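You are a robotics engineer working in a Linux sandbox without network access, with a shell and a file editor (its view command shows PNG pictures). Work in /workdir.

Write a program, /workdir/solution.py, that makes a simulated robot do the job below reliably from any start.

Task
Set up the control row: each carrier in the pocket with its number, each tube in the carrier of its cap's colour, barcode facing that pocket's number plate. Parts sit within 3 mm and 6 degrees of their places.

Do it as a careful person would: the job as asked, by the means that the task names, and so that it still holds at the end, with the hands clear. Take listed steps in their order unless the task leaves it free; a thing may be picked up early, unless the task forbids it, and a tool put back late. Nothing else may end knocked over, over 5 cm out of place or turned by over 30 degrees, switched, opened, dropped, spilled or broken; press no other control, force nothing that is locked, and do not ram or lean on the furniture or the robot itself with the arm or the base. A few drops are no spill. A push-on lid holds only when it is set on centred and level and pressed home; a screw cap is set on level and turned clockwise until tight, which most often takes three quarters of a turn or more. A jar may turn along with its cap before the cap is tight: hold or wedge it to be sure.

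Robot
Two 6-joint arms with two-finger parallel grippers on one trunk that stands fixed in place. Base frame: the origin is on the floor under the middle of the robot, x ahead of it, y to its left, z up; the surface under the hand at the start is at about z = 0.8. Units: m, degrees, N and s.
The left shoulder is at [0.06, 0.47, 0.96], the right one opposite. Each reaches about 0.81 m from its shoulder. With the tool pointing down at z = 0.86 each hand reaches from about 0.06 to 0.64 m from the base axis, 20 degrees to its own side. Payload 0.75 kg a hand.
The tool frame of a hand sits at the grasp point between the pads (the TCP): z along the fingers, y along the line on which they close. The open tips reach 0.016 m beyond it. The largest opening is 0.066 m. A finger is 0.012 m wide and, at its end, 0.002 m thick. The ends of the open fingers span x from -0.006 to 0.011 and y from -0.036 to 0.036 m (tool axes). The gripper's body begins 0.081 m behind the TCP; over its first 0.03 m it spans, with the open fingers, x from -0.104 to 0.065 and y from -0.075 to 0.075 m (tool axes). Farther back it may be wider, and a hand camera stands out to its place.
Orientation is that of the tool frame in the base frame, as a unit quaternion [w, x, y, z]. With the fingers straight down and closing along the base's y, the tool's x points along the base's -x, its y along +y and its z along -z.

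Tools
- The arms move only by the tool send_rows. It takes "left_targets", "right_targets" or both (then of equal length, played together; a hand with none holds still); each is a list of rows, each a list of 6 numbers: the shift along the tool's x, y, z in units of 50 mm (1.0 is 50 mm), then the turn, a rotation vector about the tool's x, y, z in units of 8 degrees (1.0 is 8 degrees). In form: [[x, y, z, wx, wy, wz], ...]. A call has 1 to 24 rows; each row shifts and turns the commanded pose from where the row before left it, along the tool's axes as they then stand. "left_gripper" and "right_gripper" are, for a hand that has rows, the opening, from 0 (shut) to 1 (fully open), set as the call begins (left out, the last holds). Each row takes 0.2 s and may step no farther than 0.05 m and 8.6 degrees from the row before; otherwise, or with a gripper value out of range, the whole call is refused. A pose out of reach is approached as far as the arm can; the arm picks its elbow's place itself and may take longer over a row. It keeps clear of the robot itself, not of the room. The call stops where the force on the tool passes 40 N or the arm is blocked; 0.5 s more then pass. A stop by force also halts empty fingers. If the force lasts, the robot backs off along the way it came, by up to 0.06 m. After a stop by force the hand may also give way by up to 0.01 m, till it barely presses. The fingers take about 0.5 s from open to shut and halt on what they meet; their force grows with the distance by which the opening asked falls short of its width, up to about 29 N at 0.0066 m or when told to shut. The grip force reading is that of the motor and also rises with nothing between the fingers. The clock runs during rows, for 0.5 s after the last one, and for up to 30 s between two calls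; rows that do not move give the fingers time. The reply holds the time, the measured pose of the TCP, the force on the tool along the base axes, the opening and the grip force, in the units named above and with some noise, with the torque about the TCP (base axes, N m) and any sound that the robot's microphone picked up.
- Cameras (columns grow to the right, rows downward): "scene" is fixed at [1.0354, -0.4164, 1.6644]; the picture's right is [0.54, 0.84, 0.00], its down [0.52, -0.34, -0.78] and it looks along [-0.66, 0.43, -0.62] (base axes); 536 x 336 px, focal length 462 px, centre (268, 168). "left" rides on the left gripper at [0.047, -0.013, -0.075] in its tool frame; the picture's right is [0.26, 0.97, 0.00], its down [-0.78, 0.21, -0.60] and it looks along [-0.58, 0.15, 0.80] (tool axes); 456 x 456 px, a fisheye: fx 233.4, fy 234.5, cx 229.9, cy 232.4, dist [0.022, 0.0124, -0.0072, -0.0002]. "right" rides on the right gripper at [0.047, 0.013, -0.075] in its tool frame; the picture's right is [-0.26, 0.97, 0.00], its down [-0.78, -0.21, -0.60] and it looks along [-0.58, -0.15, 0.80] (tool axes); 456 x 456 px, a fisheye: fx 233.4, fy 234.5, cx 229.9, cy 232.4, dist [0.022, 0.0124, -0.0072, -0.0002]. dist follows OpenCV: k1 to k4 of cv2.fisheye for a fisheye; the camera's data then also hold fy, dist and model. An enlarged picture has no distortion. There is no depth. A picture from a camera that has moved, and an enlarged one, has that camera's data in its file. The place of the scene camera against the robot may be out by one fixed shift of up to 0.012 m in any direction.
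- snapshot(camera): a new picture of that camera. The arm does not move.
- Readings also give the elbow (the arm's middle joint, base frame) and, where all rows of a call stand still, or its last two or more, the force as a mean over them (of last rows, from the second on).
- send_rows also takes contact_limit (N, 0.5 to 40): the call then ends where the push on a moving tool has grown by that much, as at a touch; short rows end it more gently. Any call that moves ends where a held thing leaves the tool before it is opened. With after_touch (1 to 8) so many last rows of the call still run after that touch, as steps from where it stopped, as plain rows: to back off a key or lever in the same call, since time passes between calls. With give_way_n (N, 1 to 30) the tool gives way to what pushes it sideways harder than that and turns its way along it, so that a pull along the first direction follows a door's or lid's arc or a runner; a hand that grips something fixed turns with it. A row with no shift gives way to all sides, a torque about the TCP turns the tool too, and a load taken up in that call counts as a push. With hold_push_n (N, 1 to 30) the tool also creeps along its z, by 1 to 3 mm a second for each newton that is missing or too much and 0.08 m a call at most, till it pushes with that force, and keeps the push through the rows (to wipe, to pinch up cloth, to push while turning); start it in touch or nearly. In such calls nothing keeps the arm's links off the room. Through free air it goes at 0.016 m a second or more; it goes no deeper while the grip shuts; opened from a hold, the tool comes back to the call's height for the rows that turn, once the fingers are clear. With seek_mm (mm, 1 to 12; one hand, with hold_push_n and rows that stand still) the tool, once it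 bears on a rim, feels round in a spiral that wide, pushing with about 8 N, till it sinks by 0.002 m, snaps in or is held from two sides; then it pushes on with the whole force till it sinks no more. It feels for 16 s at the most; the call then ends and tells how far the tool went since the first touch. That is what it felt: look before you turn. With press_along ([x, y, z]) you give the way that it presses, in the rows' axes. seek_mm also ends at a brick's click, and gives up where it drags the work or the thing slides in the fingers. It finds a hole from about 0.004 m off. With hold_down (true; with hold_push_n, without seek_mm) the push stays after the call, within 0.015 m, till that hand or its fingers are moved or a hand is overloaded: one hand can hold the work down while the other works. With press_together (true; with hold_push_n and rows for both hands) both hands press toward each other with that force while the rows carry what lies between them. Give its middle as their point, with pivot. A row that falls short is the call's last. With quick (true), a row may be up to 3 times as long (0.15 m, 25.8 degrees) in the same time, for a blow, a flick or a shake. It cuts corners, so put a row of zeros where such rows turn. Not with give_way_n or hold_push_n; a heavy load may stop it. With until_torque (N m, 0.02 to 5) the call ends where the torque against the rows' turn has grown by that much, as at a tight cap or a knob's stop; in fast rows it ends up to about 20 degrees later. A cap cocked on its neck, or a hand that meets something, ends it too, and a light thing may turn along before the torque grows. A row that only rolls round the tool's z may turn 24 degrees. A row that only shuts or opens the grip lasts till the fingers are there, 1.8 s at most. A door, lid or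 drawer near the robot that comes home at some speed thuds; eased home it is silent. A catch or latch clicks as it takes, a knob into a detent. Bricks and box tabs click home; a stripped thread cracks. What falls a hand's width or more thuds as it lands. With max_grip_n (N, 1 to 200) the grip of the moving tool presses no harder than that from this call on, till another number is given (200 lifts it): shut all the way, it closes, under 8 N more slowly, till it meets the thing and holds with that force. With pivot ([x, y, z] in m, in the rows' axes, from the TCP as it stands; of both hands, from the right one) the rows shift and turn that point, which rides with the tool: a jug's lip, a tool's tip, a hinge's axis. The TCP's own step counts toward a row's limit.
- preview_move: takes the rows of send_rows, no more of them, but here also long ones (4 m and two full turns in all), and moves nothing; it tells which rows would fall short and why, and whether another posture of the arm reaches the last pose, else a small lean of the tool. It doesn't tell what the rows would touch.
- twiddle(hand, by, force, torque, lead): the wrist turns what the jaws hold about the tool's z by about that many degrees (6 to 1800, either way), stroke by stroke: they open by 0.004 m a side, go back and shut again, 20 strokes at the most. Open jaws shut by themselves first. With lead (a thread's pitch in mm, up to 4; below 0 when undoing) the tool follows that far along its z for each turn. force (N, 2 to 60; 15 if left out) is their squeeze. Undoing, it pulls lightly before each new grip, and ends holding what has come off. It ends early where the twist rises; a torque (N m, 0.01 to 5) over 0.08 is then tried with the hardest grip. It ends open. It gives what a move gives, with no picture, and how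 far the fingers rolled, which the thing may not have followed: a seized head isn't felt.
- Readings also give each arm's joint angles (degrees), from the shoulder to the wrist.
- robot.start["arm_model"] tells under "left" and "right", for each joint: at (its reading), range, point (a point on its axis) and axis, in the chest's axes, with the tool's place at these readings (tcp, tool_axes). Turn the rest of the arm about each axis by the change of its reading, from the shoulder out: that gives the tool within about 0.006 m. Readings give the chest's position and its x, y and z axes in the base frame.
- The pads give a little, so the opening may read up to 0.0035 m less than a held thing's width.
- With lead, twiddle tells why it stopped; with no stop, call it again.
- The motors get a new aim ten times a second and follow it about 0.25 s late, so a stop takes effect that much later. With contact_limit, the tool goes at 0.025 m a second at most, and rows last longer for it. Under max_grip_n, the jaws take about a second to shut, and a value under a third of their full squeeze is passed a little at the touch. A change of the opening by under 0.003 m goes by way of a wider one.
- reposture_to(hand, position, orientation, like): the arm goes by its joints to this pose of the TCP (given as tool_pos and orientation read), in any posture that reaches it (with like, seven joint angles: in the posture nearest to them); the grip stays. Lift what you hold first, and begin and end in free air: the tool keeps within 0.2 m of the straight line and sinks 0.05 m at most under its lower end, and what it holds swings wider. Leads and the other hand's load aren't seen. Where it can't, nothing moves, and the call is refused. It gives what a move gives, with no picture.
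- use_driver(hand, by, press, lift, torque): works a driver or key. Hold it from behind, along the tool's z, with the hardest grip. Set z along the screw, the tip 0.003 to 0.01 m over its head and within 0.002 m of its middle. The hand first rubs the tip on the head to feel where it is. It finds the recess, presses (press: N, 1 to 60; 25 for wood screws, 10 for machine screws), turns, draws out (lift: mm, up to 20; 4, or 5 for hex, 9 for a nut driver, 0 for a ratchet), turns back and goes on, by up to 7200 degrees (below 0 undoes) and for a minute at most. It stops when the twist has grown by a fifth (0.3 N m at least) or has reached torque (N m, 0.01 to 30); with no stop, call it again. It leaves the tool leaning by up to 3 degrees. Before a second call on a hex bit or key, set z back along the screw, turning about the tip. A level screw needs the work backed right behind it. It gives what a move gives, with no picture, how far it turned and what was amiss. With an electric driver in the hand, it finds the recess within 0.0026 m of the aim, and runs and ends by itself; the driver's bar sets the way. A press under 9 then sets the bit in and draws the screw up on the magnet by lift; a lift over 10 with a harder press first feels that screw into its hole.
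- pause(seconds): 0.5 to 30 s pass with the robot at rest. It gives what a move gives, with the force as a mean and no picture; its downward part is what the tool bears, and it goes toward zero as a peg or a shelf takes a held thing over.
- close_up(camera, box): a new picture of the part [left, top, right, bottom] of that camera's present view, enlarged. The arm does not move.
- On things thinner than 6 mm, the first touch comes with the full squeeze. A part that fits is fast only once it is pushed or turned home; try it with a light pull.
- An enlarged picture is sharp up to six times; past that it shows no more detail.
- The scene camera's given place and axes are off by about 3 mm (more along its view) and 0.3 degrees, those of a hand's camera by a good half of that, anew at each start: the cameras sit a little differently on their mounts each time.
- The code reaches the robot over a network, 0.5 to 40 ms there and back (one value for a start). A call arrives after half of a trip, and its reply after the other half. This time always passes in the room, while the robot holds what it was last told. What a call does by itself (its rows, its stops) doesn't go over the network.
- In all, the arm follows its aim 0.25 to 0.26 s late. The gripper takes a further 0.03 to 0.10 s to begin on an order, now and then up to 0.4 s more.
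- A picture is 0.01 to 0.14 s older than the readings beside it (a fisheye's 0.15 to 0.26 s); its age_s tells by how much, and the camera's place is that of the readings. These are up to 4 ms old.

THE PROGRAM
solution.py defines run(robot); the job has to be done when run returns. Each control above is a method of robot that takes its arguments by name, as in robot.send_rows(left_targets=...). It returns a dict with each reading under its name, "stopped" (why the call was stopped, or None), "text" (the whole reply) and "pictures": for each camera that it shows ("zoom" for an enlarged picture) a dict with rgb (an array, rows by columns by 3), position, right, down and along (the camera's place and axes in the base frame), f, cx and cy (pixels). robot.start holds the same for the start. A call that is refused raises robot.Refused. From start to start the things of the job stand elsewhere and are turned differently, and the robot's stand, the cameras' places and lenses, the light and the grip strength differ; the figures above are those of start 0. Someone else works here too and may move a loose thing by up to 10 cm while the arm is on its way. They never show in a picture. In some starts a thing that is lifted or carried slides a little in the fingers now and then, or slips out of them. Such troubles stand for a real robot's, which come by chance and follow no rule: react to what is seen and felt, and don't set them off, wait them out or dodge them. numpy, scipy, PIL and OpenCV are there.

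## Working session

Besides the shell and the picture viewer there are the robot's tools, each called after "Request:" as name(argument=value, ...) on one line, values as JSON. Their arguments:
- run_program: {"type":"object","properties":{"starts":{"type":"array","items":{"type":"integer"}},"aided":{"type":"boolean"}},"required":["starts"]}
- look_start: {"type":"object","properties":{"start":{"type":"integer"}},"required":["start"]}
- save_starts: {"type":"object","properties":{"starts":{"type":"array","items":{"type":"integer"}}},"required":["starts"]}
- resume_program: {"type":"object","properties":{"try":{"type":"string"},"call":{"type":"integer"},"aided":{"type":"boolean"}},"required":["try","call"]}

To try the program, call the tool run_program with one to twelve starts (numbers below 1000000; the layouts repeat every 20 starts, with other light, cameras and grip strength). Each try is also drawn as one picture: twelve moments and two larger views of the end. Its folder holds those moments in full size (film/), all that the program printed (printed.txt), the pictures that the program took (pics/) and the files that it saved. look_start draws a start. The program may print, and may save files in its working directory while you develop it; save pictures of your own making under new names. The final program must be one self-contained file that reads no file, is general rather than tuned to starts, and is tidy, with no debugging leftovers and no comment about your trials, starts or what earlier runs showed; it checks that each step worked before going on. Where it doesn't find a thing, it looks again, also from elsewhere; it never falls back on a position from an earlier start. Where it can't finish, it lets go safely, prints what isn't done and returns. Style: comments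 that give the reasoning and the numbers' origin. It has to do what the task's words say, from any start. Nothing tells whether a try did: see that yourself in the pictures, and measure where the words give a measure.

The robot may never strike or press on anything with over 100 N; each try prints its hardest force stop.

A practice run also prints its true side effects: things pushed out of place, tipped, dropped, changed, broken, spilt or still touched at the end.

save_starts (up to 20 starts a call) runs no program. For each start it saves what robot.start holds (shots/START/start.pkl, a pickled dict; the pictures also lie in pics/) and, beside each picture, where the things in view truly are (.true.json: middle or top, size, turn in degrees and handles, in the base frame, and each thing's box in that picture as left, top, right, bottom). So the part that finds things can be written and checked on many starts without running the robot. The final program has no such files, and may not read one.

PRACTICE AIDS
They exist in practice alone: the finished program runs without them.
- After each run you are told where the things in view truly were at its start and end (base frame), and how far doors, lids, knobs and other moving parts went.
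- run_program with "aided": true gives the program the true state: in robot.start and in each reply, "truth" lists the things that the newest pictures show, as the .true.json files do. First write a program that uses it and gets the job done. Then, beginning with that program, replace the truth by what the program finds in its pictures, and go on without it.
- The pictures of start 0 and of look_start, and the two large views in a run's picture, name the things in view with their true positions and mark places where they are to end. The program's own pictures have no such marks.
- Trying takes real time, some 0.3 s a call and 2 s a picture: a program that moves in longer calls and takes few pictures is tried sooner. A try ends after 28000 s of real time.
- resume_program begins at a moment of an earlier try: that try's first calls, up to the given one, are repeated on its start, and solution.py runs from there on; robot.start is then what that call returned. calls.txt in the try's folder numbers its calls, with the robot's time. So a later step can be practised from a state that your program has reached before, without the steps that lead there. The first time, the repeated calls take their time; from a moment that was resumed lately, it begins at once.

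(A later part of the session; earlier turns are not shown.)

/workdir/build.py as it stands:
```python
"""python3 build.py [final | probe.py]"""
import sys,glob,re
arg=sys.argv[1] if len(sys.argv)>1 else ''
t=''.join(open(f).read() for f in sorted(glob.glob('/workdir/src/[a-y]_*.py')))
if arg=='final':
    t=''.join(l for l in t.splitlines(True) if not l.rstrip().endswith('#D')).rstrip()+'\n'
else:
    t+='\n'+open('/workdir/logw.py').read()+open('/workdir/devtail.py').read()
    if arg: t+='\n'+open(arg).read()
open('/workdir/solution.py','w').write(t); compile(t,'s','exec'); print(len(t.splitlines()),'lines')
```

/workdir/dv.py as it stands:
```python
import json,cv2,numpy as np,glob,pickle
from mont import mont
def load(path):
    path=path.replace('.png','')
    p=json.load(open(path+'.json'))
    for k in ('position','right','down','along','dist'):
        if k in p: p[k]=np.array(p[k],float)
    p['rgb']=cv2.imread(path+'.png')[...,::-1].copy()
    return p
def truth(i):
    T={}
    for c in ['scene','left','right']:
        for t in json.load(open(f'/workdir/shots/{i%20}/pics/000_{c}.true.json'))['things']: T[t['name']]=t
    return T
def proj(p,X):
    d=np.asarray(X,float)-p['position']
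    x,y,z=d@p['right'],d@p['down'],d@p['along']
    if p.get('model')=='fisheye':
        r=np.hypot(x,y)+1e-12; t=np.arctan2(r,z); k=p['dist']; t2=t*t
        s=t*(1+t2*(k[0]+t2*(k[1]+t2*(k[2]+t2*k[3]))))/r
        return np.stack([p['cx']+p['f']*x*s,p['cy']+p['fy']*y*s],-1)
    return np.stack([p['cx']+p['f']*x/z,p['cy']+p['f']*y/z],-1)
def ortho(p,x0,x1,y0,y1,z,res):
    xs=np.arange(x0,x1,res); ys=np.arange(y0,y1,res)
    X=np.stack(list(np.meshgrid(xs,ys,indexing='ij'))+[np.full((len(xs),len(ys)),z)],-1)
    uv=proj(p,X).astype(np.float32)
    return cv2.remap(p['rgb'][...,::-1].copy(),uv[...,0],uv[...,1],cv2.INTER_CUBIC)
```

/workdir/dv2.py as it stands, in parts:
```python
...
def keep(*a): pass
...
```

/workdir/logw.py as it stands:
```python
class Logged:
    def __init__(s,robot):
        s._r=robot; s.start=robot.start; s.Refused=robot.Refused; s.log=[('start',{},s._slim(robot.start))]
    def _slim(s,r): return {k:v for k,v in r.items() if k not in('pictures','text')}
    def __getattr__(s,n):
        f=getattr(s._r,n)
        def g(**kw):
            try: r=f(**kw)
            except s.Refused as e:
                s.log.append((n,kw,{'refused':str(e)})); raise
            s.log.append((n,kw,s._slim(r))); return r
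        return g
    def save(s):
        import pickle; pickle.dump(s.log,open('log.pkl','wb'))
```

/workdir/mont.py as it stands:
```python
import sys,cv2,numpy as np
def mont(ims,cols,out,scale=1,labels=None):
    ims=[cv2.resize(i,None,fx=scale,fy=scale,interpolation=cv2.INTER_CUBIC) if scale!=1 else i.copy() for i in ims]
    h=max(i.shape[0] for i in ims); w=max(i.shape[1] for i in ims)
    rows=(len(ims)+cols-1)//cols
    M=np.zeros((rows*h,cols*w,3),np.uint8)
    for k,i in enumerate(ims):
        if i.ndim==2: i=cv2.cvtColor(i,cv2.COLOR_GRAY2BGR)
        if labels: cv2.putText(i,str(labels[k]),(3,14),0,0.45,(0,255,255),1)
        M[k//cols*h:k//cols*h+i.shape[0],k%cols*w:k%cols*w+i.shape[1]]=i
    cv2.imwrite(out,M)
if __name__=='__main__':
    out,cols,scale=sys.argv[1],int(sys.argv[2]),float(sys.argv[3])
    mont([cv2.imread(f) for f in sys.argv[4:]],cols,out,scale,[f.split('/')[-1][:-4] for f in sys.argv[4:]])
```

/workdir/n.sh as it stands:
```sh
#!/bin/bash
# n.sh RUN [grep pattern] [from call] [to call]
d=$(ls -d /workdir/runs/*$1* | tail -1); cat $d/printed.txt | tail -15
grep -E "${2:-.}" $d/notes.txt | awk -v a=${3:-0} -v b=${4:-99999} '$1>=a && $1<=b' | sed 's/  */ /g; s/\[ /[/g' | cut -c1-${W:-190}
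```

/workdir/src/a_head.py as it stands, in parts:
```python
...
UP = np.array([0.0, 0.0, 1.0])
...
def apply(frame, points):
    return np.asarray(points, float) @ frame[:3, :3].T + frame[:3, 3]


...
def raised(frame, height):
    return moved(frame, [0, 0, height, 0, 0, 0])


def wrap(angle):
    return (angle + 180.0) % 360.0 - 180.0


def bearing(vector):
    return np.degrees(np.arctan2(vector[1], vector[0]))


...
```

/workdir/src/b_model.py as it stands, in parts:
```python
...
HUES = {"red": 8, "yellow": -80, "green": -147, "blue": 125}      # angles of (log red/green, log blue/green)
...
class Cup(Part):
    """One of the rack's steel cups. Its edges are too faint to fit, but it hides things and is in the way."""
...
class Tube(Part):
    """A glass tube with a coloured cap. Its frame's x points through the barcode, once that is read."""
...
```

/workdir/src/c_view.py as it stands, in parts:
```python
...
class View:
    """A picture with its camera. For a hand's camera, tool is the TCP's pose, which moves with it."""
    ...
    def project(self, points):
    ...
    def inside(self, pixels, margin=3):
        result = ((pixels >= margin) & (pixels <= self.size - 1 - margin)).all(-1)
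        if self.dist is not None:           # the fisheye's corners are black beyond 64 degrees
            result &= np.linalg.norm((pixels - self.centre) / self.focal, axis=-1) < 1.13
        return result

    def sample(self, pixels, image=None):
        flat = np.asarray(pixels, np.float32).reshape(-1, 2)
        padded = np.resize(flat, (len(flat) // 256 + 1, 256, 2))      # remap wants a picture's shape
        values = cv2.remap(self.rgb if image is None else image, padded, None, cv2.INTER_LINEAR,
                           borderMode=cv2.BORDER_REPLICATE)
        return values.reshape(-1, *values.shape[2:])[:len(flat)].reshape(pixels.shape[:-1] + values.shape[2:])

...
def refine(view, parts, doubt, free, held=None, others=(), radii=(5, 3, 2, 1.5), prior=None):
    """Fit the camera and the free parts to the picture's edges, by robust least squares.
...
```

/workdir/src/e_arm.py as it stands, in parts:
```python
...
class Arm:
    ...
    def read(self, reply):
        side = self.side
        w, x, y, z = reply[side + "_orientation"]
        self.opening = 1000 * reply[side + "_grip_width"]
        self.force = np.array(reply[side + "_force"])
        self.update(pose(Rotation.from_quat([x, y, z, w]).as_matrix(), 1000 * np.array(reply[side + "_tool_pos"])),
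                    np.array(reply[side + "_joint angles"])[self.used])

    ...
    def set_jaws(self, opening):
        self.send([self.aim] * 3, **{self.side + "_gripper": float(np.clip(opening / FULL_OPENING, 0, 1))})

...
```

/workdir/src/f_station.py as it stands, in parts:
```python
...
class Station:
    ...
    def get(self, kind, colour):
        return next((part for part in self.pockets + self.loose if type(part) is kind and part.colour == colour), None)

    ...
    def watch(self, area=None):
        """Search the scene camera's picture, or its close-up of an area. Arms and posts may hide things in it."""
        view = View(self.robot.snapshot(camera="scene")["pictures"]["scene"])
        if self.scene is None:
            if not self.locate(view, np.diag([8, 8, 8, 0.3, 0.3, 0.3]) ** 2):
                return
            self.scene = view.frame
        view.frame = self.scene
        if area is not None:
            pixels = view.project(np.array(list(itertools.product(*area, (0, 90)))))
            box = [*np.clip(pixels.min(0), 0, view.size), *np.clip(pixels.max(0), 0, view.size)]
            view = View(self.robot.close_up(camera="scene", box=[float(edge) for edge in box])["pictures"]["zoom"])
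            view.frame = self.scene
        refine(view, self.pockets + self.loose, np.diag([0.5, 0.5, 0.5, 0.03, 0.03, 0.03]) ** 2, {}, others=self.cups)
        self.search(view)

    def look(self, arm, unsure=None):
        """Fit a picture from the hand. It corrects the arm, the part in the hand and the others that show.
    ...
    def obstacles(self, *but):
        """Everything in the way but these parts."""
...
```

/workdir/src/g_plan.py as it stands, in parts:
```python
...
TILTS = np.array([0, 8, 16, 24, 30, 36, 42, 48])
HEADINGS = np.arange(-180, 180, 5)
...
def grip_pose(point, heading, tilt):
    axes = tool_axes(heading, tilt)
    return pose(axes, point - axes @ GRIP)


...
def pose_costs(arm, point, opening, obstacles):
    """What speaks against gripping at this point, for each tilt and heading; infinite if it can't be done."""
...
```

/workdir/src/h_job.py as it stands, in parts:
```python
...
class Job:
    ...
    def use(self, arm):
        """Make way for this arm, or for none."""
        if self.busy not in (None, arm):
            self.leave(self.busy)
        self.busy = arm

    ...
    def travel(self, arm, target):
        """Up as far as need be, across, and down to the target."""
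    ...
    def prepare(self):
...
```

```bash
cd /workdir && W=170 ./n.sh 011 . 160 193 | sed 's/ dq .*lag/ lag/; s/ lag .* F/ F/' ; ./n.sh 011 'truth' | awk 'NR%3==0' | head -30
```

```text
160 look left SOUND [0.06 -0.09 -0.14 0.03 0.01 -0.00] greP57:0.84 bluC78:0.74 greC73:0.99
160 PLACED grey carrier [-0.48 -0.30 0.39] 0.52 0.99
160 truth grey carrier at [13.0 -117.0 28.0] est-true [-1.33 0.56 -0.31] tilt 0 est 0.52 yaw -2.00 label -92.00 est -15.28
160 PLAN red tube left red carrier [12.7 115.7 22.4] cost 4.08 tilt 30 -5 -55
161 travel left [11.2 -116.5 78.2] [-152.4 -97.1 125.2] 2.99 116.22
162 go left by [-0.0 -0.0 38.0 -0.0 0.0 -0.0] miss [0.6 -1.0 5.0 -0.4 -0.5 -0.1] F [3.5 -2.8 -5
163 go left by [-163.1 18.5 13.9 4.3 8.4 49.9] miss [1.60 0.09 -0.91 0.21 -0.14 0.03] F [-
164 look left SOUND [-0.51 -0.78 0.09 -0.22 0.39 -0.08] redP36:1.00 yelP42:0.98 greP36:1.00 bluP57:0.84 greP55:0.91 bluC46:0.87 yelT28:1.00 bluT28:1.00 redT29:1.00 greT28
164 truth red tube at [-150.0 -98.0 45.0] est-true [-0.47 0.19 -0.02] tilt 0 est 0.00 yaw -40.00 label -130.00 est 0.00
165 go left by [1.7 0.8 -17.5 -0.3 -0.8 -0.2] miss [-0.33 0.65 1.18 0.57 0.23 0.11] F [-0.5 
166 look left SOUND [-0.11 0.07 0.19 -0.00 0.13 0.02] redP22:1.00 yelP27:1.00 bluP37:0.89 greP46:0.80 bluC49:0.86 yelT25:1.00 bluT27:1.00 redT28:1.00 greT28:0.82 greC74:0
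166 truth red tube at [-150.0 -98.0 45.0] est-true [-0.22 0.32 -0.02] tilt 0 est 0.00 yaw -40.00 label -130.00 est 0.00
167 go left by [-0.4 1.3 -18.3 -0.4 -0.2 -0.3] miss [1.4 -0.7 4.2 0.8 0.0 0.6] F [-0.4 2.0 
168 look left SOUND [0.07 -0.49 0.22 -0.05 0.05 -0.03] bluC58:0.88 redT27:0.81 greC74:0.82
168 truth red tube at [-150.0 -98.0 45.0] est-true [-0.33 0.51 -0.03] tilt 0 est 0.00 yaw -40.00 label -130.00 est 0.00
169 SHUT red tube 14.80 [0.99 -0.21 1.40 0.65 0.26 0.82]
170 go left by [0.0 0.0 37.6 -0.0 0.0 -0.0] miss [0.14 0.74 1.67 -0.18 -0.07 -0.18] F [1.0 -2.9
171 look left SOUND [-0.50 0.06 0.12 -0.11 0.20 0.03] redP36:1.00 yelP37:1.00 greP33:1.00 bluP25:0.96 yelT28:1.00 bluT28:1.00 greT28:0.93
171 HOLD red tube 14.80 [-1.57 -0.12 -0.70] [0.00 -0.00 1.00] 1.00
171 truth red tube at [-150.0 -99.0 81.0] est-true [-0.63 0.58 0.43] tilt 0 est 0.17 yaw -40.00 label -130.00 est 0.16
171 travel left [-153.4 -97.9 121.2] [11.2 118.1 146.1] 55.37 178.75
172 go left by [0.0 -0.1 57.5 0.3 0.1 0.1] miss [-0.88 -0.40 1.19 -0.70 -0.16 -0.22] F [-4.7
173 go left by [163.7 215.8 1.2 -0.8 -0.0 -49.6] miss [-0.6 -5.1 0.3 -0.4 0.3 -0.7] F [-8.6 
174 go left by [-0.5 -4.9 -32.3 -0.8 0.5 -0.9] miss [1.27 -0.70 0.98 0.46 -0.12 0.31] F [0.1
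175 look left SOUND [0.52 0.60 0.03 0.15 -0.05 -0.11] redP56:0.86 yelP65:0.94 greP54:0.89 bluP42:0.95 greC83:0.86 yelC84:0.87 redC67:0.81
175 HOLD red tube 14.80 [-1.57 -0.12 -0.70] [-0.00 0.01 1.00] 1.00
175 truth red tube at [12.0 115.0 105.0] est-true [0.22 0.69 0.65] tilt 1 est 0.32 yaw -90.00 label -180.00 est -49.65
176 go left by [1.2 -0.4 -10.2 0.4 0.6 0.4] miss [-1.42 -1.39 -1.18 0.11 -0.46 -0.47] F [-0.
177 look left SOUND [-0.21 -0.15 -0.04 0.01 -0.00 -0.01] redP56:0.80 yelP66:0.94 greP51:0.90 bluP42:0.90 greC65:0.85 yelC85:0.89 redC66:0.80
177 HOLD red tube 14.80 [-1.57 -0.12 -0.70] [0.00 0.00 1.00] 1.00
177 truth red tube at [15.0 115.0 96.0] est-true [-0.59 0.78 0.66] tilt 1 est 0.29 yaw -89.00 label -179.00 est -48.75
178 go left by [-1.1 -0.5 -3.2 0.2 0.3 -0.6] miss [-0.49 -1.94 0.99 -0.26 -0.61 0.09] F [-3.4 
179 go left by [-0.33 -1.43 0.59 -0.42 0.03 -0.17] miss [0.64 -0.58 1.89 -0.08 -0.83 0.05] lag [-0.17 -0.26 -0.59 0.50 -0.28 -0.78
180 go left by [0.1 -0.1 2.1 -0.1 -0.3 -0.1] miss [-1.3 0.6 -5.8 0.5 -0.1 0.1] F [5.7 -3.9 -
181 go left by [-0.2 0.2 -5.8 0.4 0.5 0.0] miss [0.0 -0.6 2.7 -0.1 -0.9 0.1] F [-6.8 5.4 -0
182 go left by [-0.0 -0.4 2.7 -0.2 -0.2 -0.1] miss [-0.90 -0.29 -0.42 -0.06 -0.59 -0.02] F [5.4 -
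183 go left by [-0.70 -0.25 -0.10 -0.00 0.11 -0.25] miss [-0.8 0.9 -3.0 0.3 -0.3 0.4] F [7.1 
184 go left by [-0.3 0.2 -5.9 0.4 0.5 -0.1] miss [1.82 0.09 -0.05 -0.28 -0.98 1.09] F [-0.3 0
184 down 28.06
185 go left by [0.8 1.0 -6.0 -0.6 -0.7 0.9] miss [1.44 0.24 0.73 0.42 -0.69 0.15] F [0.6 -1.
185 down 21.33
186 go left by [1.3 -0.3 -5.9 0.3 -0.1 -0.2] miss [0.48 -0.76 0.40 -0.24 -0.68 0.63] F [-1.
186 down 14.93
187 go left by [0.9 -0.7 -5.9 -0.0 0.3 0.3] miss [2.9 -2.9 2.8 -0.7 -1.4 0.6] F [-4.7 3.1 0.
187 down 6.13
188 go left by [0.9 -0.8 -6.0 -1.4 -1.4 0.5] miss [-0.37 -0.14 -1.10 0.70 -0.03 0.20] F [2.3 -
188 down 1.22
189 go left by [0.1 -0.3 -5.2 0.1 0.3 -0.0] miss [-1.2 0.9 -5.2 0.9 0.3 0.6] F [-4.7 2.7 8.8]
189 down 1.23
190 look left SOUND [0.20 0.06 -0.56 0.00 -0.04 -0.05] redP60:0.85 yelP62:0.94 greP47:0.94 yelC64:0.81 redC68:0.85
190 HOLD red tube 14.80 [-1.57 -0.12 -0.70] [-0.01 0.01 1.00] 1.00
190 truth red tube at [14.0 114.0 63.0] est-true [-0.00 0.14 0.18] tilt 1 est 0.94 yaw -90.00 label -180.00 est -49.79
190 DOWN 0.78
192 go left by [0.0 0.0 31.0 -0.0 0.0 -0.0] miss [1.30 -0.53 -1.47 -0.09 0.12 0.37] F [1.0 
193 look left SOUND [-0.03 0.22 -0.12 0.07 -0.01 -0.03] redP59:0.76 yelP67:0.96 greP50:0.98 bluP43:0.88 greC63:0.81 yelC85:0.89 redT28:1.00 redC66:0.80
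193 PLACED red tube [-0.49 1.18 1.92] 0.41 1.00
193 truth red tube at [13.0 114.0 63.0] est-true [-1.26 1.77 1.33] tilt 0 est 0.41 yaw -90.00 label -180.00 est -49.79
193 PLAN yellow tube left yellow carrier [3.1 56.6 22.4] cost 4.43 tilt 36 -80 -45
22 truth yellow carrier at [-123.0 155.0 23.0] est-true [-1.30 0.19 0.01] tilt 0 est 0.02 yaw 11.00 label -79.00 est -0.00
34 truth yellow carrier at [4.0 57.0 43.0] est-true [-0.58 0.32 -0.23] tilt 2 est 1.52 yaw 11.00 label -79.00 est 0.05
46 truth red carrier at [-190.0 155.0 23.0] est-true [-1.35 0.90 -0.03] tilt 0 est 0.04 yaw -127.00 label 143.00 est -0.00
55 truth red carrier at [-190.0 154.0 38.0] est-true [-1.85 0.76 -0.11] tilt 1 est 1.29 yaw -127.00 label 143.00 est 0.07
71 truth red carrier at [14.0 114.0 29.0] est-true [-0.81 0.62 -0.34] tilt 3 est 2.81 yaw -118.00 label 152.00 est 10.11
79 truth green carrier at [-110.0 78.0 23.0] est-true [-0.61 -0.03 -0.05] tilt 0 est 0.01 yaw -117.00 label 153.00 est -0.00
89 truth green carrier at [0.0 0.0 51.0] est-true [-0.19 0.80 0.16] tilt 1 est 0.77 yaw -127.00 label 143.00 est -10.18
98 truth green carrier at [1.0 -1.0 28.0] est-true [-0.34 0.15 -0.25] tilt 0 est 0.15 yaw -126.00 label 144.00 est -10.52
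107 truth blue carrier at [-97.0 1.0 23.0] est-true [-0.15 0.23 -0.08] tilt 0 est 0.03 yaw 151.00 label 61.00 est 0.00
118 truth blue carrier at [3.0 -57.0 42.0] est-true [0.18 -0.02 0.12] tilt 1 est 0.90 yaw 171.00 label 81.00 est 20.05
133 truth grey carrier at [-19.0 196.0 23.0] est-true [-0.84 1.22 -0.01] tilt 0 est 0.01 yaw 11.00 label -79.00 est -0.00
142 truth grey carrier at [-20.0 197.0 34.0] est-true [-1.72 1.66 0.82] tilt 0 est 0.42 yaw 12.00 label -78.00 est 0.06
157 truth grey carrier at [13.0 -118.0 29.0] est-true [-1.06 0.85 -0.53] tilt 2 est 2.50 yaw -2.00 label -92.00 est -15.25
166 truth red tube at [-150.0 -98.0 45.0] est-true [-0.22 0.32 -0.02] tilt 0 est 0.00 yaw -40.00 label -130.00 est 0.00
175 truth red tube at [12.0 115.0 105.0] est-true [0.22 0.69 0.65] tilt 1 est 0.32 yaw -90.00 label -180.00 est -49.65
193 truth red tube at [13.0 114.0 63.0] est-true [-1.26 1.77 1.33] tilt 0 est 0.41 yaw -90.00 label -180.00 est -49.79
200 truth yellow tube at [-150.0 -186.0 45.0] est-true [-0.63 -0.49 -0.04] tilt 0 est 0.00 yaw -125.00 label 145.00 est -0.00
211 truth yellow tube at [4.0 59.0 97.0] est-true [0.82 -1.21 -0.21] tilt 1 est 0.46 yaw -90.00 label -180.00 est 35.28
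232 truth green tube at [-150.0 -54.0 45.0] est-true [-0.47 0.06 -0.02] tilt 0 est 0.01 yaw -80.00 label -170.00 est 0.00
242 truth green tube at [-150.0 -55.0 80.0] est-true [0.34 0.88 -0.31] tilt 1 est 0.34 yaw -80.00 label -170.00 est 0.25
256 truth green tube at [2.0 -3.0 63.0] est-true [1.64 0.36 -0.16] tilt 2 est 1.35 yaw -91.00 label 179.00 est -10.56
266 truth blue tube at [-150.0 -142.0 45.0] est-true [-0.02 -0.16 -0.05] tilt 0 est 0.01 yaw -155.00 label 115.00 est -0.00
278 truth blue tube at [2.0 -59.0 108.0] est-true [1.5 0.6 -2.4] tilt 1 est 0.27 yaw -90.00 label -180.00 est 64.81
296 truth blue tube at [4.0 -58.0 63.0] est-true [0.62 0.10 0.16] tilt 0 est 0.57 yaw -89.00 label -179.00 est 65.13
```

View /workdir/runs/011_start0/film.png

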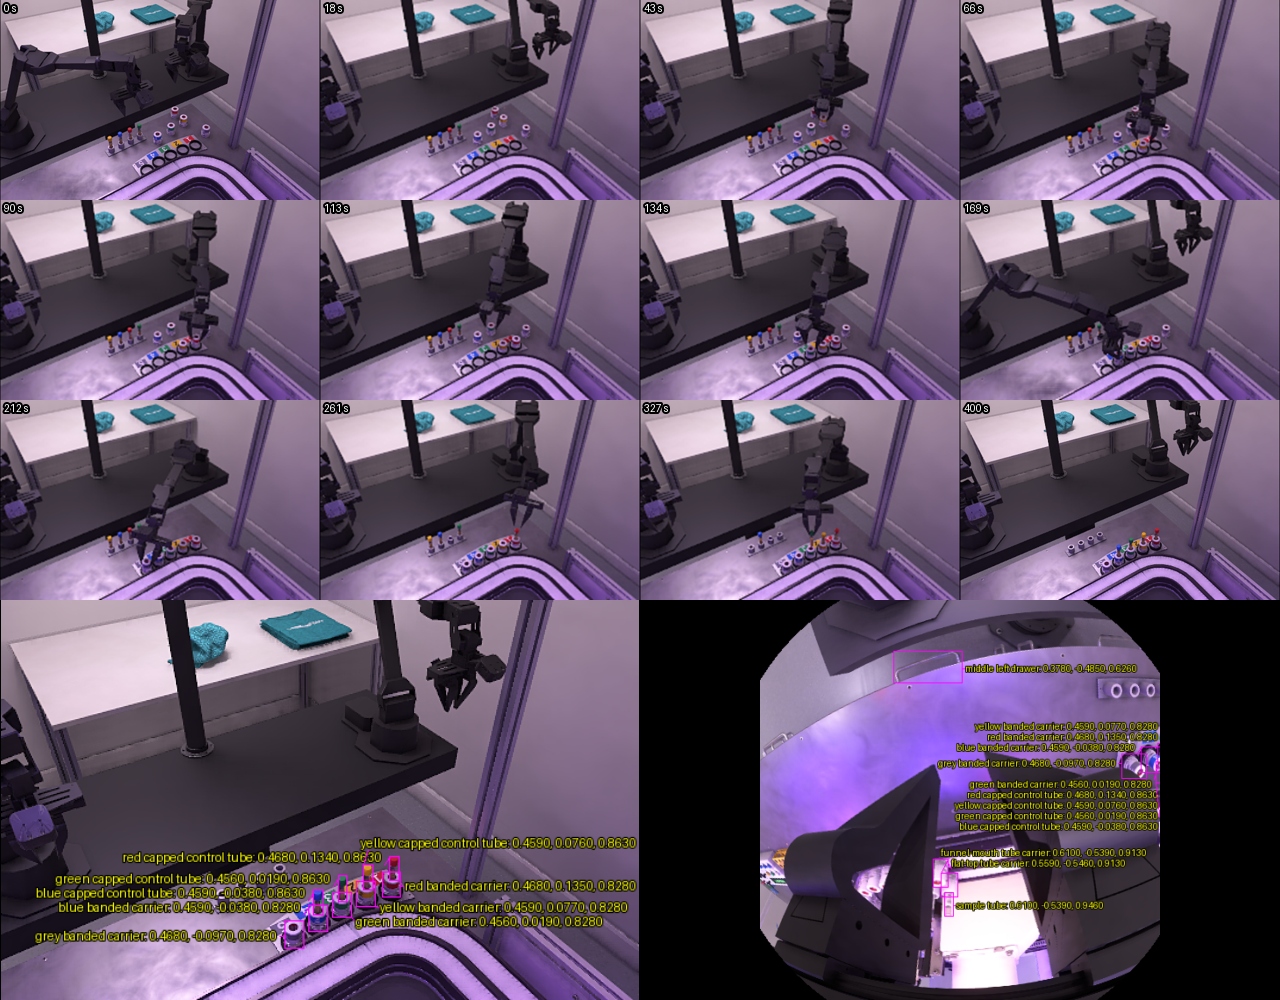

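```bash
cd /workdir && python3 - <<'E'
s=open('/workdir/src/c_view.py').read()
s=s.replace('''    def sample(self, pixels, image=None):''','''    def enlarged(self, robot, camera, points):
        """A close-up of these points from the same place, or None if too few of them are in the picture."""
        pixels = self.project(points)
        pixels = pixels[self.inside(pixels)]
        if len(pixels) < len(points) / 2:
            return None
        middle = (pixels.min(0) + pixels.max(0)) / 2
        half = np.maximum(np.ptp(pixels, axis=0) / 2, self.size / 12)       # it is sharp up to six times
        box = np.r_[np.maximum(middle - half, 0), np.minimum(middle + half, self.size)]
        view = View(robot.close_up(camera=camera, box=box.tolist())["pictures"]["zoom"], self.tool, self.opening)
        view.frame = self.frame
        return view

    def sample(self, pixels, image=None):''')
open('/workdir/src/c_view.py','w').write(s)
s=open('/workdir/src/f_station.py').read()
i=s.index('            pixels = view.project(np.array(list(itertools.product(*area'); j=s.index('        refine(view, self.pockets + self.loose')
s=s[:i]+'''            view = view.enlarged(self.robot, "scene", np.array(list(itertools.product(*area, (0, 90))))) or view
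'''+s[j:]
open('/workdir/src/f_station.py','w').write(s)
E
cat > p4.py <<'E'
def zoom(job,arm,view,tube,tag):
    z=view.enlarged(job.station.robot,arm.side,apply(tube.frame,list(itertools.product((-10,10),(-10,10),(20,82)))))
    if z is None: return
    yaw=[t['yaw'] for t in _robot[0].log[-2][2].get('truth',[])+_robot[0].log[-1][2].get('truth',[]) if t['name']==tube.colour+' capped control tube']
    d=dict(z.__dict__); d['rgb']=d['rgb'].astype(np.uint8)
    keep('zoom',(tag,d,tube.colour,tube.frame,yaw[-1] if yaw else None,[(type(p).__name__,p.colour,p.frame) for p in job.station.loose+job.station.cups if p is not tube]))
def probe(robot):
    job=Job(robot); job.prepare(); st=job.station; rs=np.random.default_rng(int(robot.start['left_tool_pos'][0]*1e4))
    for arm in job.arms:
        job.use(arm); arm.set_jaws(30)
        for k in range(9):
            tube=st.get(Tube,list(HUES)[k%4]); C=pose_costs(arm,tube.grip_point+20*UP,30,st.obstacles(tube))
            ok=np.argwhere(C<7)
            if not len(ok): continue
            i,j=ok[rs.integers(len(ok))]
            job.travel(arm,raised(grip_pose(tube.grip_point,HEADINGS[j],TILTS[i]),rs.choice([23,39])))
            v=st.look(arm); zoom(job,arm,v,tube,'hover')
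            other=st.get(Tube,list(HUES)[(k+2)%4])
            if other and other.support>.5 and other.count>20: zoom(job,arm,v,other,'side')
    job.use(None)
E
python3 build.py p4.py
```

```text
1331 lines
```

Request:
run_program(starts=[1,7,13], aided=true)

```text
start 1: the program ran to its end; ended at 135 s after 103 calls; force stops 0; side effects: none; picture: runs/012_start1/film.png
truly, at the start (base frame, m): red banded carrier middle [0.356, 0.022, 0.823], turned 85.0 degrees; yellow banded carrier middle [0.343, 0.256, 0.823], turned 84.0 degrees; green banded carrier middle [0.361, -0.092, 0.823], turned 119.0 degrees; blue banded carrier middle [0.48, 0.24, 0.823], turned -71.0 degrees; grey banded carrier middle [0.357, 0.192, 0.823], turned -33.0 degrees; red capped control tube middle [0.305, -0.078, 0.845], turned -40.0 degrees; yellow capped control tube middle [0.305, -0.166, 0.845], turned -125.0 degrees; green capped control tube middle [0.305, -0.034, 0.845], turned -80.0 degrees; blue capped control tube middle [0.305, -0.122, 0.845], turned -155.0 degrees; flat-top tube carrier middle [0.559, -0.546, 0.913], turned -65.0 degrees; far left drawer middle [0.378, -0.006, 0.626], slid to 0.0 (shut 0.0, open 0.36); funnel-mouth tube carrier middle [0.61, -0.539, 0.913], turned -80.0 degrees
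truly, at the end (base frame, m): red banded carrier middle [0.356, 0.022, 0.823], turned 85.0 degrees; yellow banded carrier middle [0.343, 0.256, 0.823], turned 84.0 degrees; green banded carrier middle [0.361, -0.092, 0.823], turned 119.0 degrees; blue banded carrier middle [0.48, 0.24, 0.823], turned -71.0 degrees; grey banded carrier middle [0.357, 0.192, 0.823], turned -33.0 degrees; red capped control tube middle [0.305, -0.078, 0.845], turned -40.0 degrees; yellow capped control tube middle [0.305, -0.166, 0.845], turned -125.0 degrees; green capped control tube middle [0.305, -0.034, 0.845], turned -80.0 degrees; blue capped control tube middle [0.305, -0.122, 0.845], turned -155.0 degrees; flat-top tube carrier middle [0.559, -0.546, 0.913], turned -65.0 degrees; sample tube middle [0.61, -0.539, 0.946], turned -30.0 degrees; funnel-mouth tube carrier middle [0.61, -0.539, 0.913], turned -80.0 degrees; middle left drawer middle [0.378, -0.485, 0.626], slid to 0.0 (shut 0.0, open 0.36)
truly, parts that move: far left drawer slides from 0 (shut) to 360 (open) mm: 0 at the start, 0 to 0 on the way, 0 at the end; middle left drawer slides from 0 (shut) to 360 (open) mm: 0 at the start, 0 to 0 on the way, 0 at the end

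start 7: the program ran to its end; ended at 121 s after 100 calls; force stops 0; side effects: none; picture: runs/012_start7/film.png
truly, at the start (base frame, m): red banded carrier middle [0.419, -0.213, 0.823], turned 8.0 degrees; yellow banded carrier middle [0.494, 0.229, 0.823], turned -19.0 degrees; green banded carrier middle [0.405, -0.025, 0.823], turned -100.0 degrees; blue banded carrier middle [0.416, 0.11, 0.823], turned 86.0 degrees; grey banded carrier middle [0.341, 0.137, 0.823], turned 149.0 degrees; red capped control tube middle [0.355, -0.128, 0.845], turned -40.0 degrees; yellow capped control tube middle [0.355, -0.216, 0.845], turned -125.0 degrees; green capped control tube middle [0.355, -0.084, 0.845], turned -80.0 degrees; blue capped control tube middle [0.355, -0.172, 0.845], turned -155.0 degrees; far left drawer middle [0.428, -0.056, 0.626], slid to 0.0 (shut 0.0, open 0.36)
truly, at the end (base frame, m): red banded carrier middle [0.419, -0.213, 0.823], turned 8.0 degrees; yellow banded carrier middle [0.494, 0.229, 0.823], turned -19.0 degrees; green banded carrier middle [0.405, -0.025, 0.823], turned -100.0 degrees; blue banded carrier middle [0.416, 0.11, 0.823], turned 86.0 degrees; grey banded carrier middle [0.341, 0.137, 0.823], turned 149.0 degrees; red capped control tube middle [0.355, -0.128, 0.845], turned -40.0 degrees; yellow capped control tube middle [0.355, -0.216, 0.845], turned -125.0 degrees; green capped control tube middle [0.355, -0.084, 0.845], turned -80.0 degrees; blue capped control tube middle [0.355, -0.172, 0.845], turned -155.0 degrees; flat-top tube carrier middle [0.609, -0.596, 0.913], turned -65.0 degrees; sample tube middle [0.66, -0.589, 0.946], turned -30.0 degrees
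truly, parts that move: far left drawer slides from 0 (shut) to 360 (open) mm: 0 at the start, 0 to 0 on the way, 0 at the end; middle left drawer slides from 0 (shut) to 360 (open) mm: 0 at the start, 0 to 0 on the way, 0 at the end

start 13: the program ran to its end; ended at 133 s after 104 calls; force stops 1, the hardest at 52 N; side effects: none; picture: runs/012_start13/film.png
truly, at the start (base frame, m): red banded carrier middle [0.427, 0.223, 0.823], turned -9.0 degrees; yellow banded carrier middle [0.292, 0.037, 0.823], turned -139.0 degrees; green banded carrier middle [0.369, 0.089, 0.823], turned 78.0 degrees; blue banded carrier middle [0.31, 0.257, 0.823], turned 44.0 degrees; grey banded carrier middle [0.315, 0.174, 0.823], turned -104.0 degrees; red capped control tube middle [0.305, -0.078, 0.845], turned -40.0 degrees; yellow capped control tube middle [0.305, -0.166, 0.845], turned -125.0 degrees; green capped control tube middle [0.305, -0.034, 0.845], turned -80.0 degrees; blue capped control tube middle [0.305, -0.122, 0.845], turned -155.0 degrees; far left drawer middle [0.378, -0.006, 0.626], slid to 0.0 (shut 0.0, open 0.36)
truly, at the end (base frame, m): red banded carrier middle [0.427, 0.223, 0.823], turned -9.0 degrees; yellow banded carrier middle [0.292, 0.037, 0.823], turned -139.0 degrees; green banded carrier middle [0.369, 0.089, 0.823], turned 78.0 degrees; grey banded carrier middle [0.315, 0.174, 0.823], turned -104.0 degrees; red capped control tube middle [0.305, -0.078, 0.845], turned -35.0 degrees; yellow capped control tube middle [0.305, -0.166, 0.845], turned -125.0 degrees; green capped control tube middle [0.302, -0.035, 0.845], turned -67.0 degrees; blue capped control tube middle [0.305, -0.122, 0.845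], turned -155.0 degrees; far left drawer middle [0.378, -0.006, 0.626], slid to 0.0 (shut 0.0, open 0.36)
truly, parts that move: far left drawer slides from 0 (shut) to 360 (open) mm: 0 at the start, 0 to 0 on the way, 0 at the end; middle left drawer slides from 0 (shut) to 360 (open) mm: 0 at the start, 0 to 0 on the way, 0 at the end
in run
    try: (globals().get('probe') or _real)(r)
         ~~~~~~~~~~~~~~~~~~~~~~~~~~~~~~~~~^^^
  File "solution.py", line 1327, in probe
    job.travel(arm,raised(grip_pose(tube.grip_point,HEADINGS[j],TILTS[i]),rs.choice([23,39])))
    ~~~~~~~~~~^^^^^^^^^^^^^^^^^^^^^^^^^^^^^^^^^^^^^^^^^^^^^^^^^^^^^^^^^^^^^^^^^^^^^^^^^^^^^^^^
  File "solution.py", line 1125, in travel
    arm.go(target)
    ~~~~~~^^^^^^^^
  File "solution.py", line 820, in go
    self.send(aims + [aim])         # a still row, as a picture shows the hand a quarter second ago
    ~~~~~~~~~^^^^^^^^^^^^^^
  File "solution.py", line 785, in send
    raise Trouble(f"the {self.side} arm was stopped: {reply['stopped']}")
<run_path>.Trouble: the right arm was stopped: stopped in row 6 (right hand): the force on the tool passed its limit at 52 N (the readings are from after the stop); the commanded pose is now the measured one
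```

```bash
cd /workdir && cat runs/012*/printed.txt; cat >> dv2.py <<'E'
def mkparts(L):
    out=[]
    for k,c,f in L:
        p=Cup(f[:3,3]) if k=='Cup' else globals()[k](c,f); out.append(p)
    return out
def zooms(pat):
    out=[]
    for f in sorted(glob.glob(f'/workdir/runs/{pat}*/keep.pkl')):
        for tag,d,c,fr,yaw,L in pickle.load(open(f,'rb')).get('zoom',[]):
            v=View.__new__(View); v.__dict__=dict(d); v.rgb=v.rgb.astype(np.float32); out.append((f.split('/')[-2]+' '+tag,v,Tube(c,fr),yaw,mkparts(L)))
    return out
E
cat > /tmp/a.py <<'E'
exec(open('/workdir/dv2.py').read())
Z=zooms('012'); print(len(Z)); ims=[];L=[]
for tag,v,t,yaw,O in Z[::5][:18]:
    ims.append(cv2.resize(v.rgb[...,::-1].astype(np.uint8),None,fx=270/max(v.size),fy=270/max(v.size),interpolation=cv2.INTER_AREA)); L.append(f'{v.size} off {wrap(yaw-90-bearing(v.eye-t.foot)):.0f}')
mont(ims,6,'v/a.png',labels=L)
E
python3 /tmp/a.py
```

```text
in run
    try: (globals().get('probe') or _real)(r)
         ~~~~~~~~~~~~~~~~~~~~~~~~~~~~~~~~~^^^
  File "solution.py", line 1327, in probe
    job.travel(arm,raised(grip_pose(tube.grip_point,HEADINGS[j],TILTS[i]),rs.choice([23,39])))
    ~~~~~~~~~~^^^^^^^^^^^^^^^^^^^^^^^^^^^^^^^^^^^^^^^^^^^^^^^^^^^^^^^^^^^^^^^^^^^^^^^^^^^^^^^^
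  File "solution.py", line 1125, in travel
    arm.go(target)
    ~~~~~~^^^^^^^^
  File "solution.py", line 820, in go
    self.send(aims + [aim])         # a still row, as a picture shows the hand a quarter second ago
    ~~~~~~~~~^^^^^^^^^^^^^^
  File "solution.py", line 785, in send
    raise Trouble(f"the {self.side} arm was stopped: {reply['stopped']}")
<run_path>.Trouble: the right arm was stopped: stopped in row 6 (right hand): the force on the tool passed its limit at 52 N (the readings are from after the stop); the commanded pose is now the measured one

91
```

View /workdir/v/a.png

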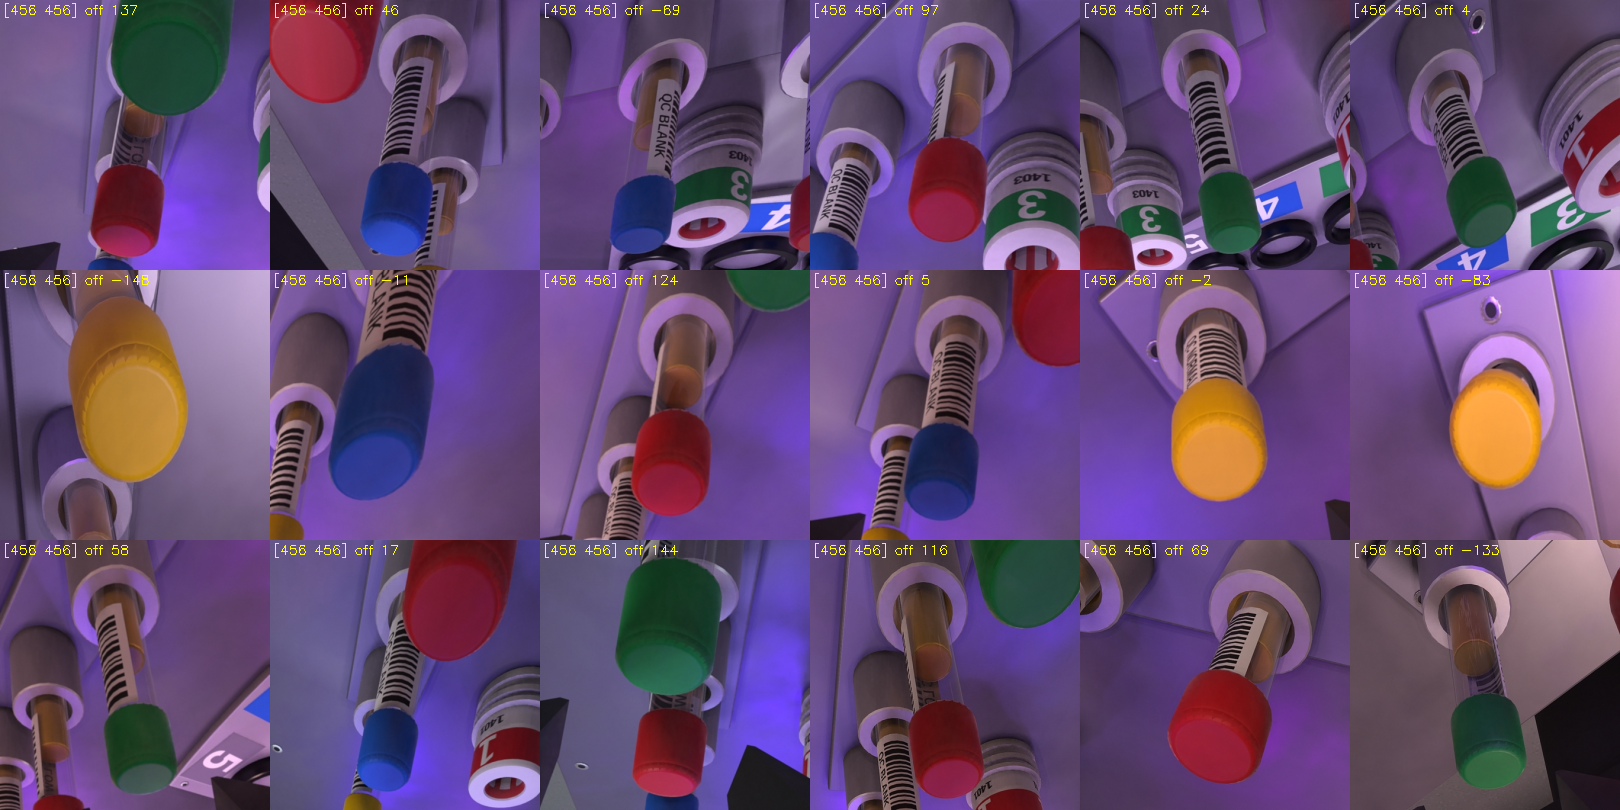

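```bash
cd /workdir && W=230 ./n.sh 012_start13 . 92 104 | tail -n +16 | sed 's/ dq .*lag/ lag/'; python3 - <<'E'
exec(open('/workdir/dv2.py').read())
log=pickle.load(open('runs/012_start13/log.pkl','rb'))
for i in range(99,105):
    n,k,r=log[i]
    if 'right_tool_pos' in r: print(i,n,len(k['right_targets']),r['right_tool_pos'],r['right_joint angles'],r['right_force'])
print(np.array(log[104][1]['right_targets']))
E
ls runs/012_start13/film | tr '\n' ' '
```

```text
92 go right by [1.4 131.8 -10.1 -8.1 -9.0 -0.2] miss [1.96 -0.46 1.22 0.03 -0.46 0.44] lag [0.08 -0.39 -0.88 -0.69 0.18 -0.24] F [-3.5 -14.7 -0.8]
93 go right by [1.8 -0.5 -6.3 0.1 -0.6 0.5] miss [0.29 0.48 1.78 -0.06 0.04 0.02] lag [0.10 -0.49 -0.46 -0.53 0.12 -0.11] F [2.0 5.7 2.4]
94 look right SOUND [-0.07 0.63 0.43 0.22 -0.13 0.02] yelP90:0.90 greP105:0.96 bluP87:0.98 greP28:1.00 yelC23:0.83 greT27:1.00
95 travel right [-153.0 -52.0 107.2] [-147.4 -144.0 108.6] 8.85 116.56
96 go right by [-0.1 0.2 9.3 -0.5 0.1 -0.3] miss [0.61 -0.19 -0.12 0.42 -0.16 0.38] lag [0.06 -0.46 -1.15 -0.47 0.45 -0.29] F [-4.6 -13.5 -1.1]
98 go right by [6.2 -92.2 -0.1 -7.1 4.9 -169.6] miss [-6.0 -52.6 9.8 -4.8 6.2 -97.0] lag [-22.0 -33.2 58.5 41.7 -42.0 65.0] F [1.1 -0.3 -8.0]
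100 go right by [-4.3 -56.6 1.5 -4.8 6.2 -97.0] miss [-0.7 -54.4 -1.7 -5.7 6.0 -99.6] lag [-24.3 -33.1 60.1 44.2 -44.7 67.9] F [-16.9 -28.5 -10.0]
101 look right SOUND [0.20 -0.83 -0.09 -0.00 0.10 0.01] redT27:0.74 greT29:1.00
102 travel right [-147.1 -86.3 109.9] [-156.0 -97.6 125.0] 6.82 116.74
103 go right by [-0.1 0.1 6.8 0.0 -0.0 -0.1] miss [0.9 -0.8 8.0 -0.3 -0.8 -0.8] lag [-24.2 -33.7 -0.5 44.1 -0.0 69.0] F [3.8 6.7 -9.8]
99 send_rows 24 [0.2876, -0.0691, 0.909] [64.7, 49.3, 0.0, 47.3, -11.0, 115.1, 153.1] [-7.2, -15.9, -1.5]
100 send_rows 7 [0.3024, -0.0603, 0.9056] [59.9, 57.1, 0.0, 32.8, -1.5, 122.9, 169.6] [-16.9, -28.5, -10.0]
103 send_rows 8 [0.3028, -0.0596, 0.9038] [59.9, 57.6, 0.0, 32.3, -1.5, 123.0, 168.5] [3.8, 6.7, -9.8]
104 send_rows 24 [0.3075, -0.085, 0.8342] [66.0, 53.0, 0.0, 57.2, -21.0, 102.9, 146.0] [-1.8, -4.3, 5.6]
[[ 0.23  0.1   0.55 -0.61 -0.27 -0.7 ]
 [ 0.24  0.08  0.55 -0.61 -0.27 -0.7 ]
 [ 0.26  0.05  0.55 -0.61 -0.27 -0.7 ]
 [ 0.27  0.03  0.54 -0.61 -0.27 -0.7 ]
 [ 0.29  0.02  0.53 -0.61 -0.27 -0.7 ]
 [ 0.31 -0.    0.52 -0.61 -0.27 -0.7 ]
 [ 0.33 -0.01  0.51 -0.61 -0.27 -0.7 ]
 [ 0.35 -0.02  0.49 -0.61 -0.27 -0.7 ]
 [ 0.37 -0.03  0.48 -0.61 -0.27 -0.7 ]
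 [ 0.39 -0.03  0.46 -0.61 -0.27 -0.7 ]
 [-0.01 -0.    0.   -0.27 -0.01 -0.39]
 [-0.01 -0.    0.   -0.28 -0.01 -0.4 ]
 [-0.01 -0.01  0.   -0.29 -0.01 -0.42]
 [-0.01 -0.01  0.   -0.3  -0.01 -0.44]
 [-0.01 -0.01  0.   -0.32 -0.01 -0.46]
 [-0.01 -0.01  0.   -0.34 -0.01 -0.49]
 [-0.01 -0.01  0.   -0.36 -0.01 -0.52]
 [-0.01 -0.01  0.   -0.38 -0.01 -0.55]
 [-0.01 -0.02 -0.   -0.4  -0.   -0.58]
 [-0.01 -0.02 -0.   -0.42 -0.   -0.61]
 [-0.01 -0.02 -0.   -0.44 -0.   -0.63]
 [-0.01 -0.02 -0.01 -0.45 -0.   -0.66]
 [-0.01 -0.02 -0.01 -0.47 -0.   -0.67]
 [-0.01 -0.02 -0.01 -0.48 -0.   -0.69]]
00_0s.png 01_8s.png 02_21s.png 03_34s.png 04_46s.png 05_57s.png 06_72s.png 07_87s.png 08_98s.png 09_110s.png 10_122s.png 11_133s.png 
```

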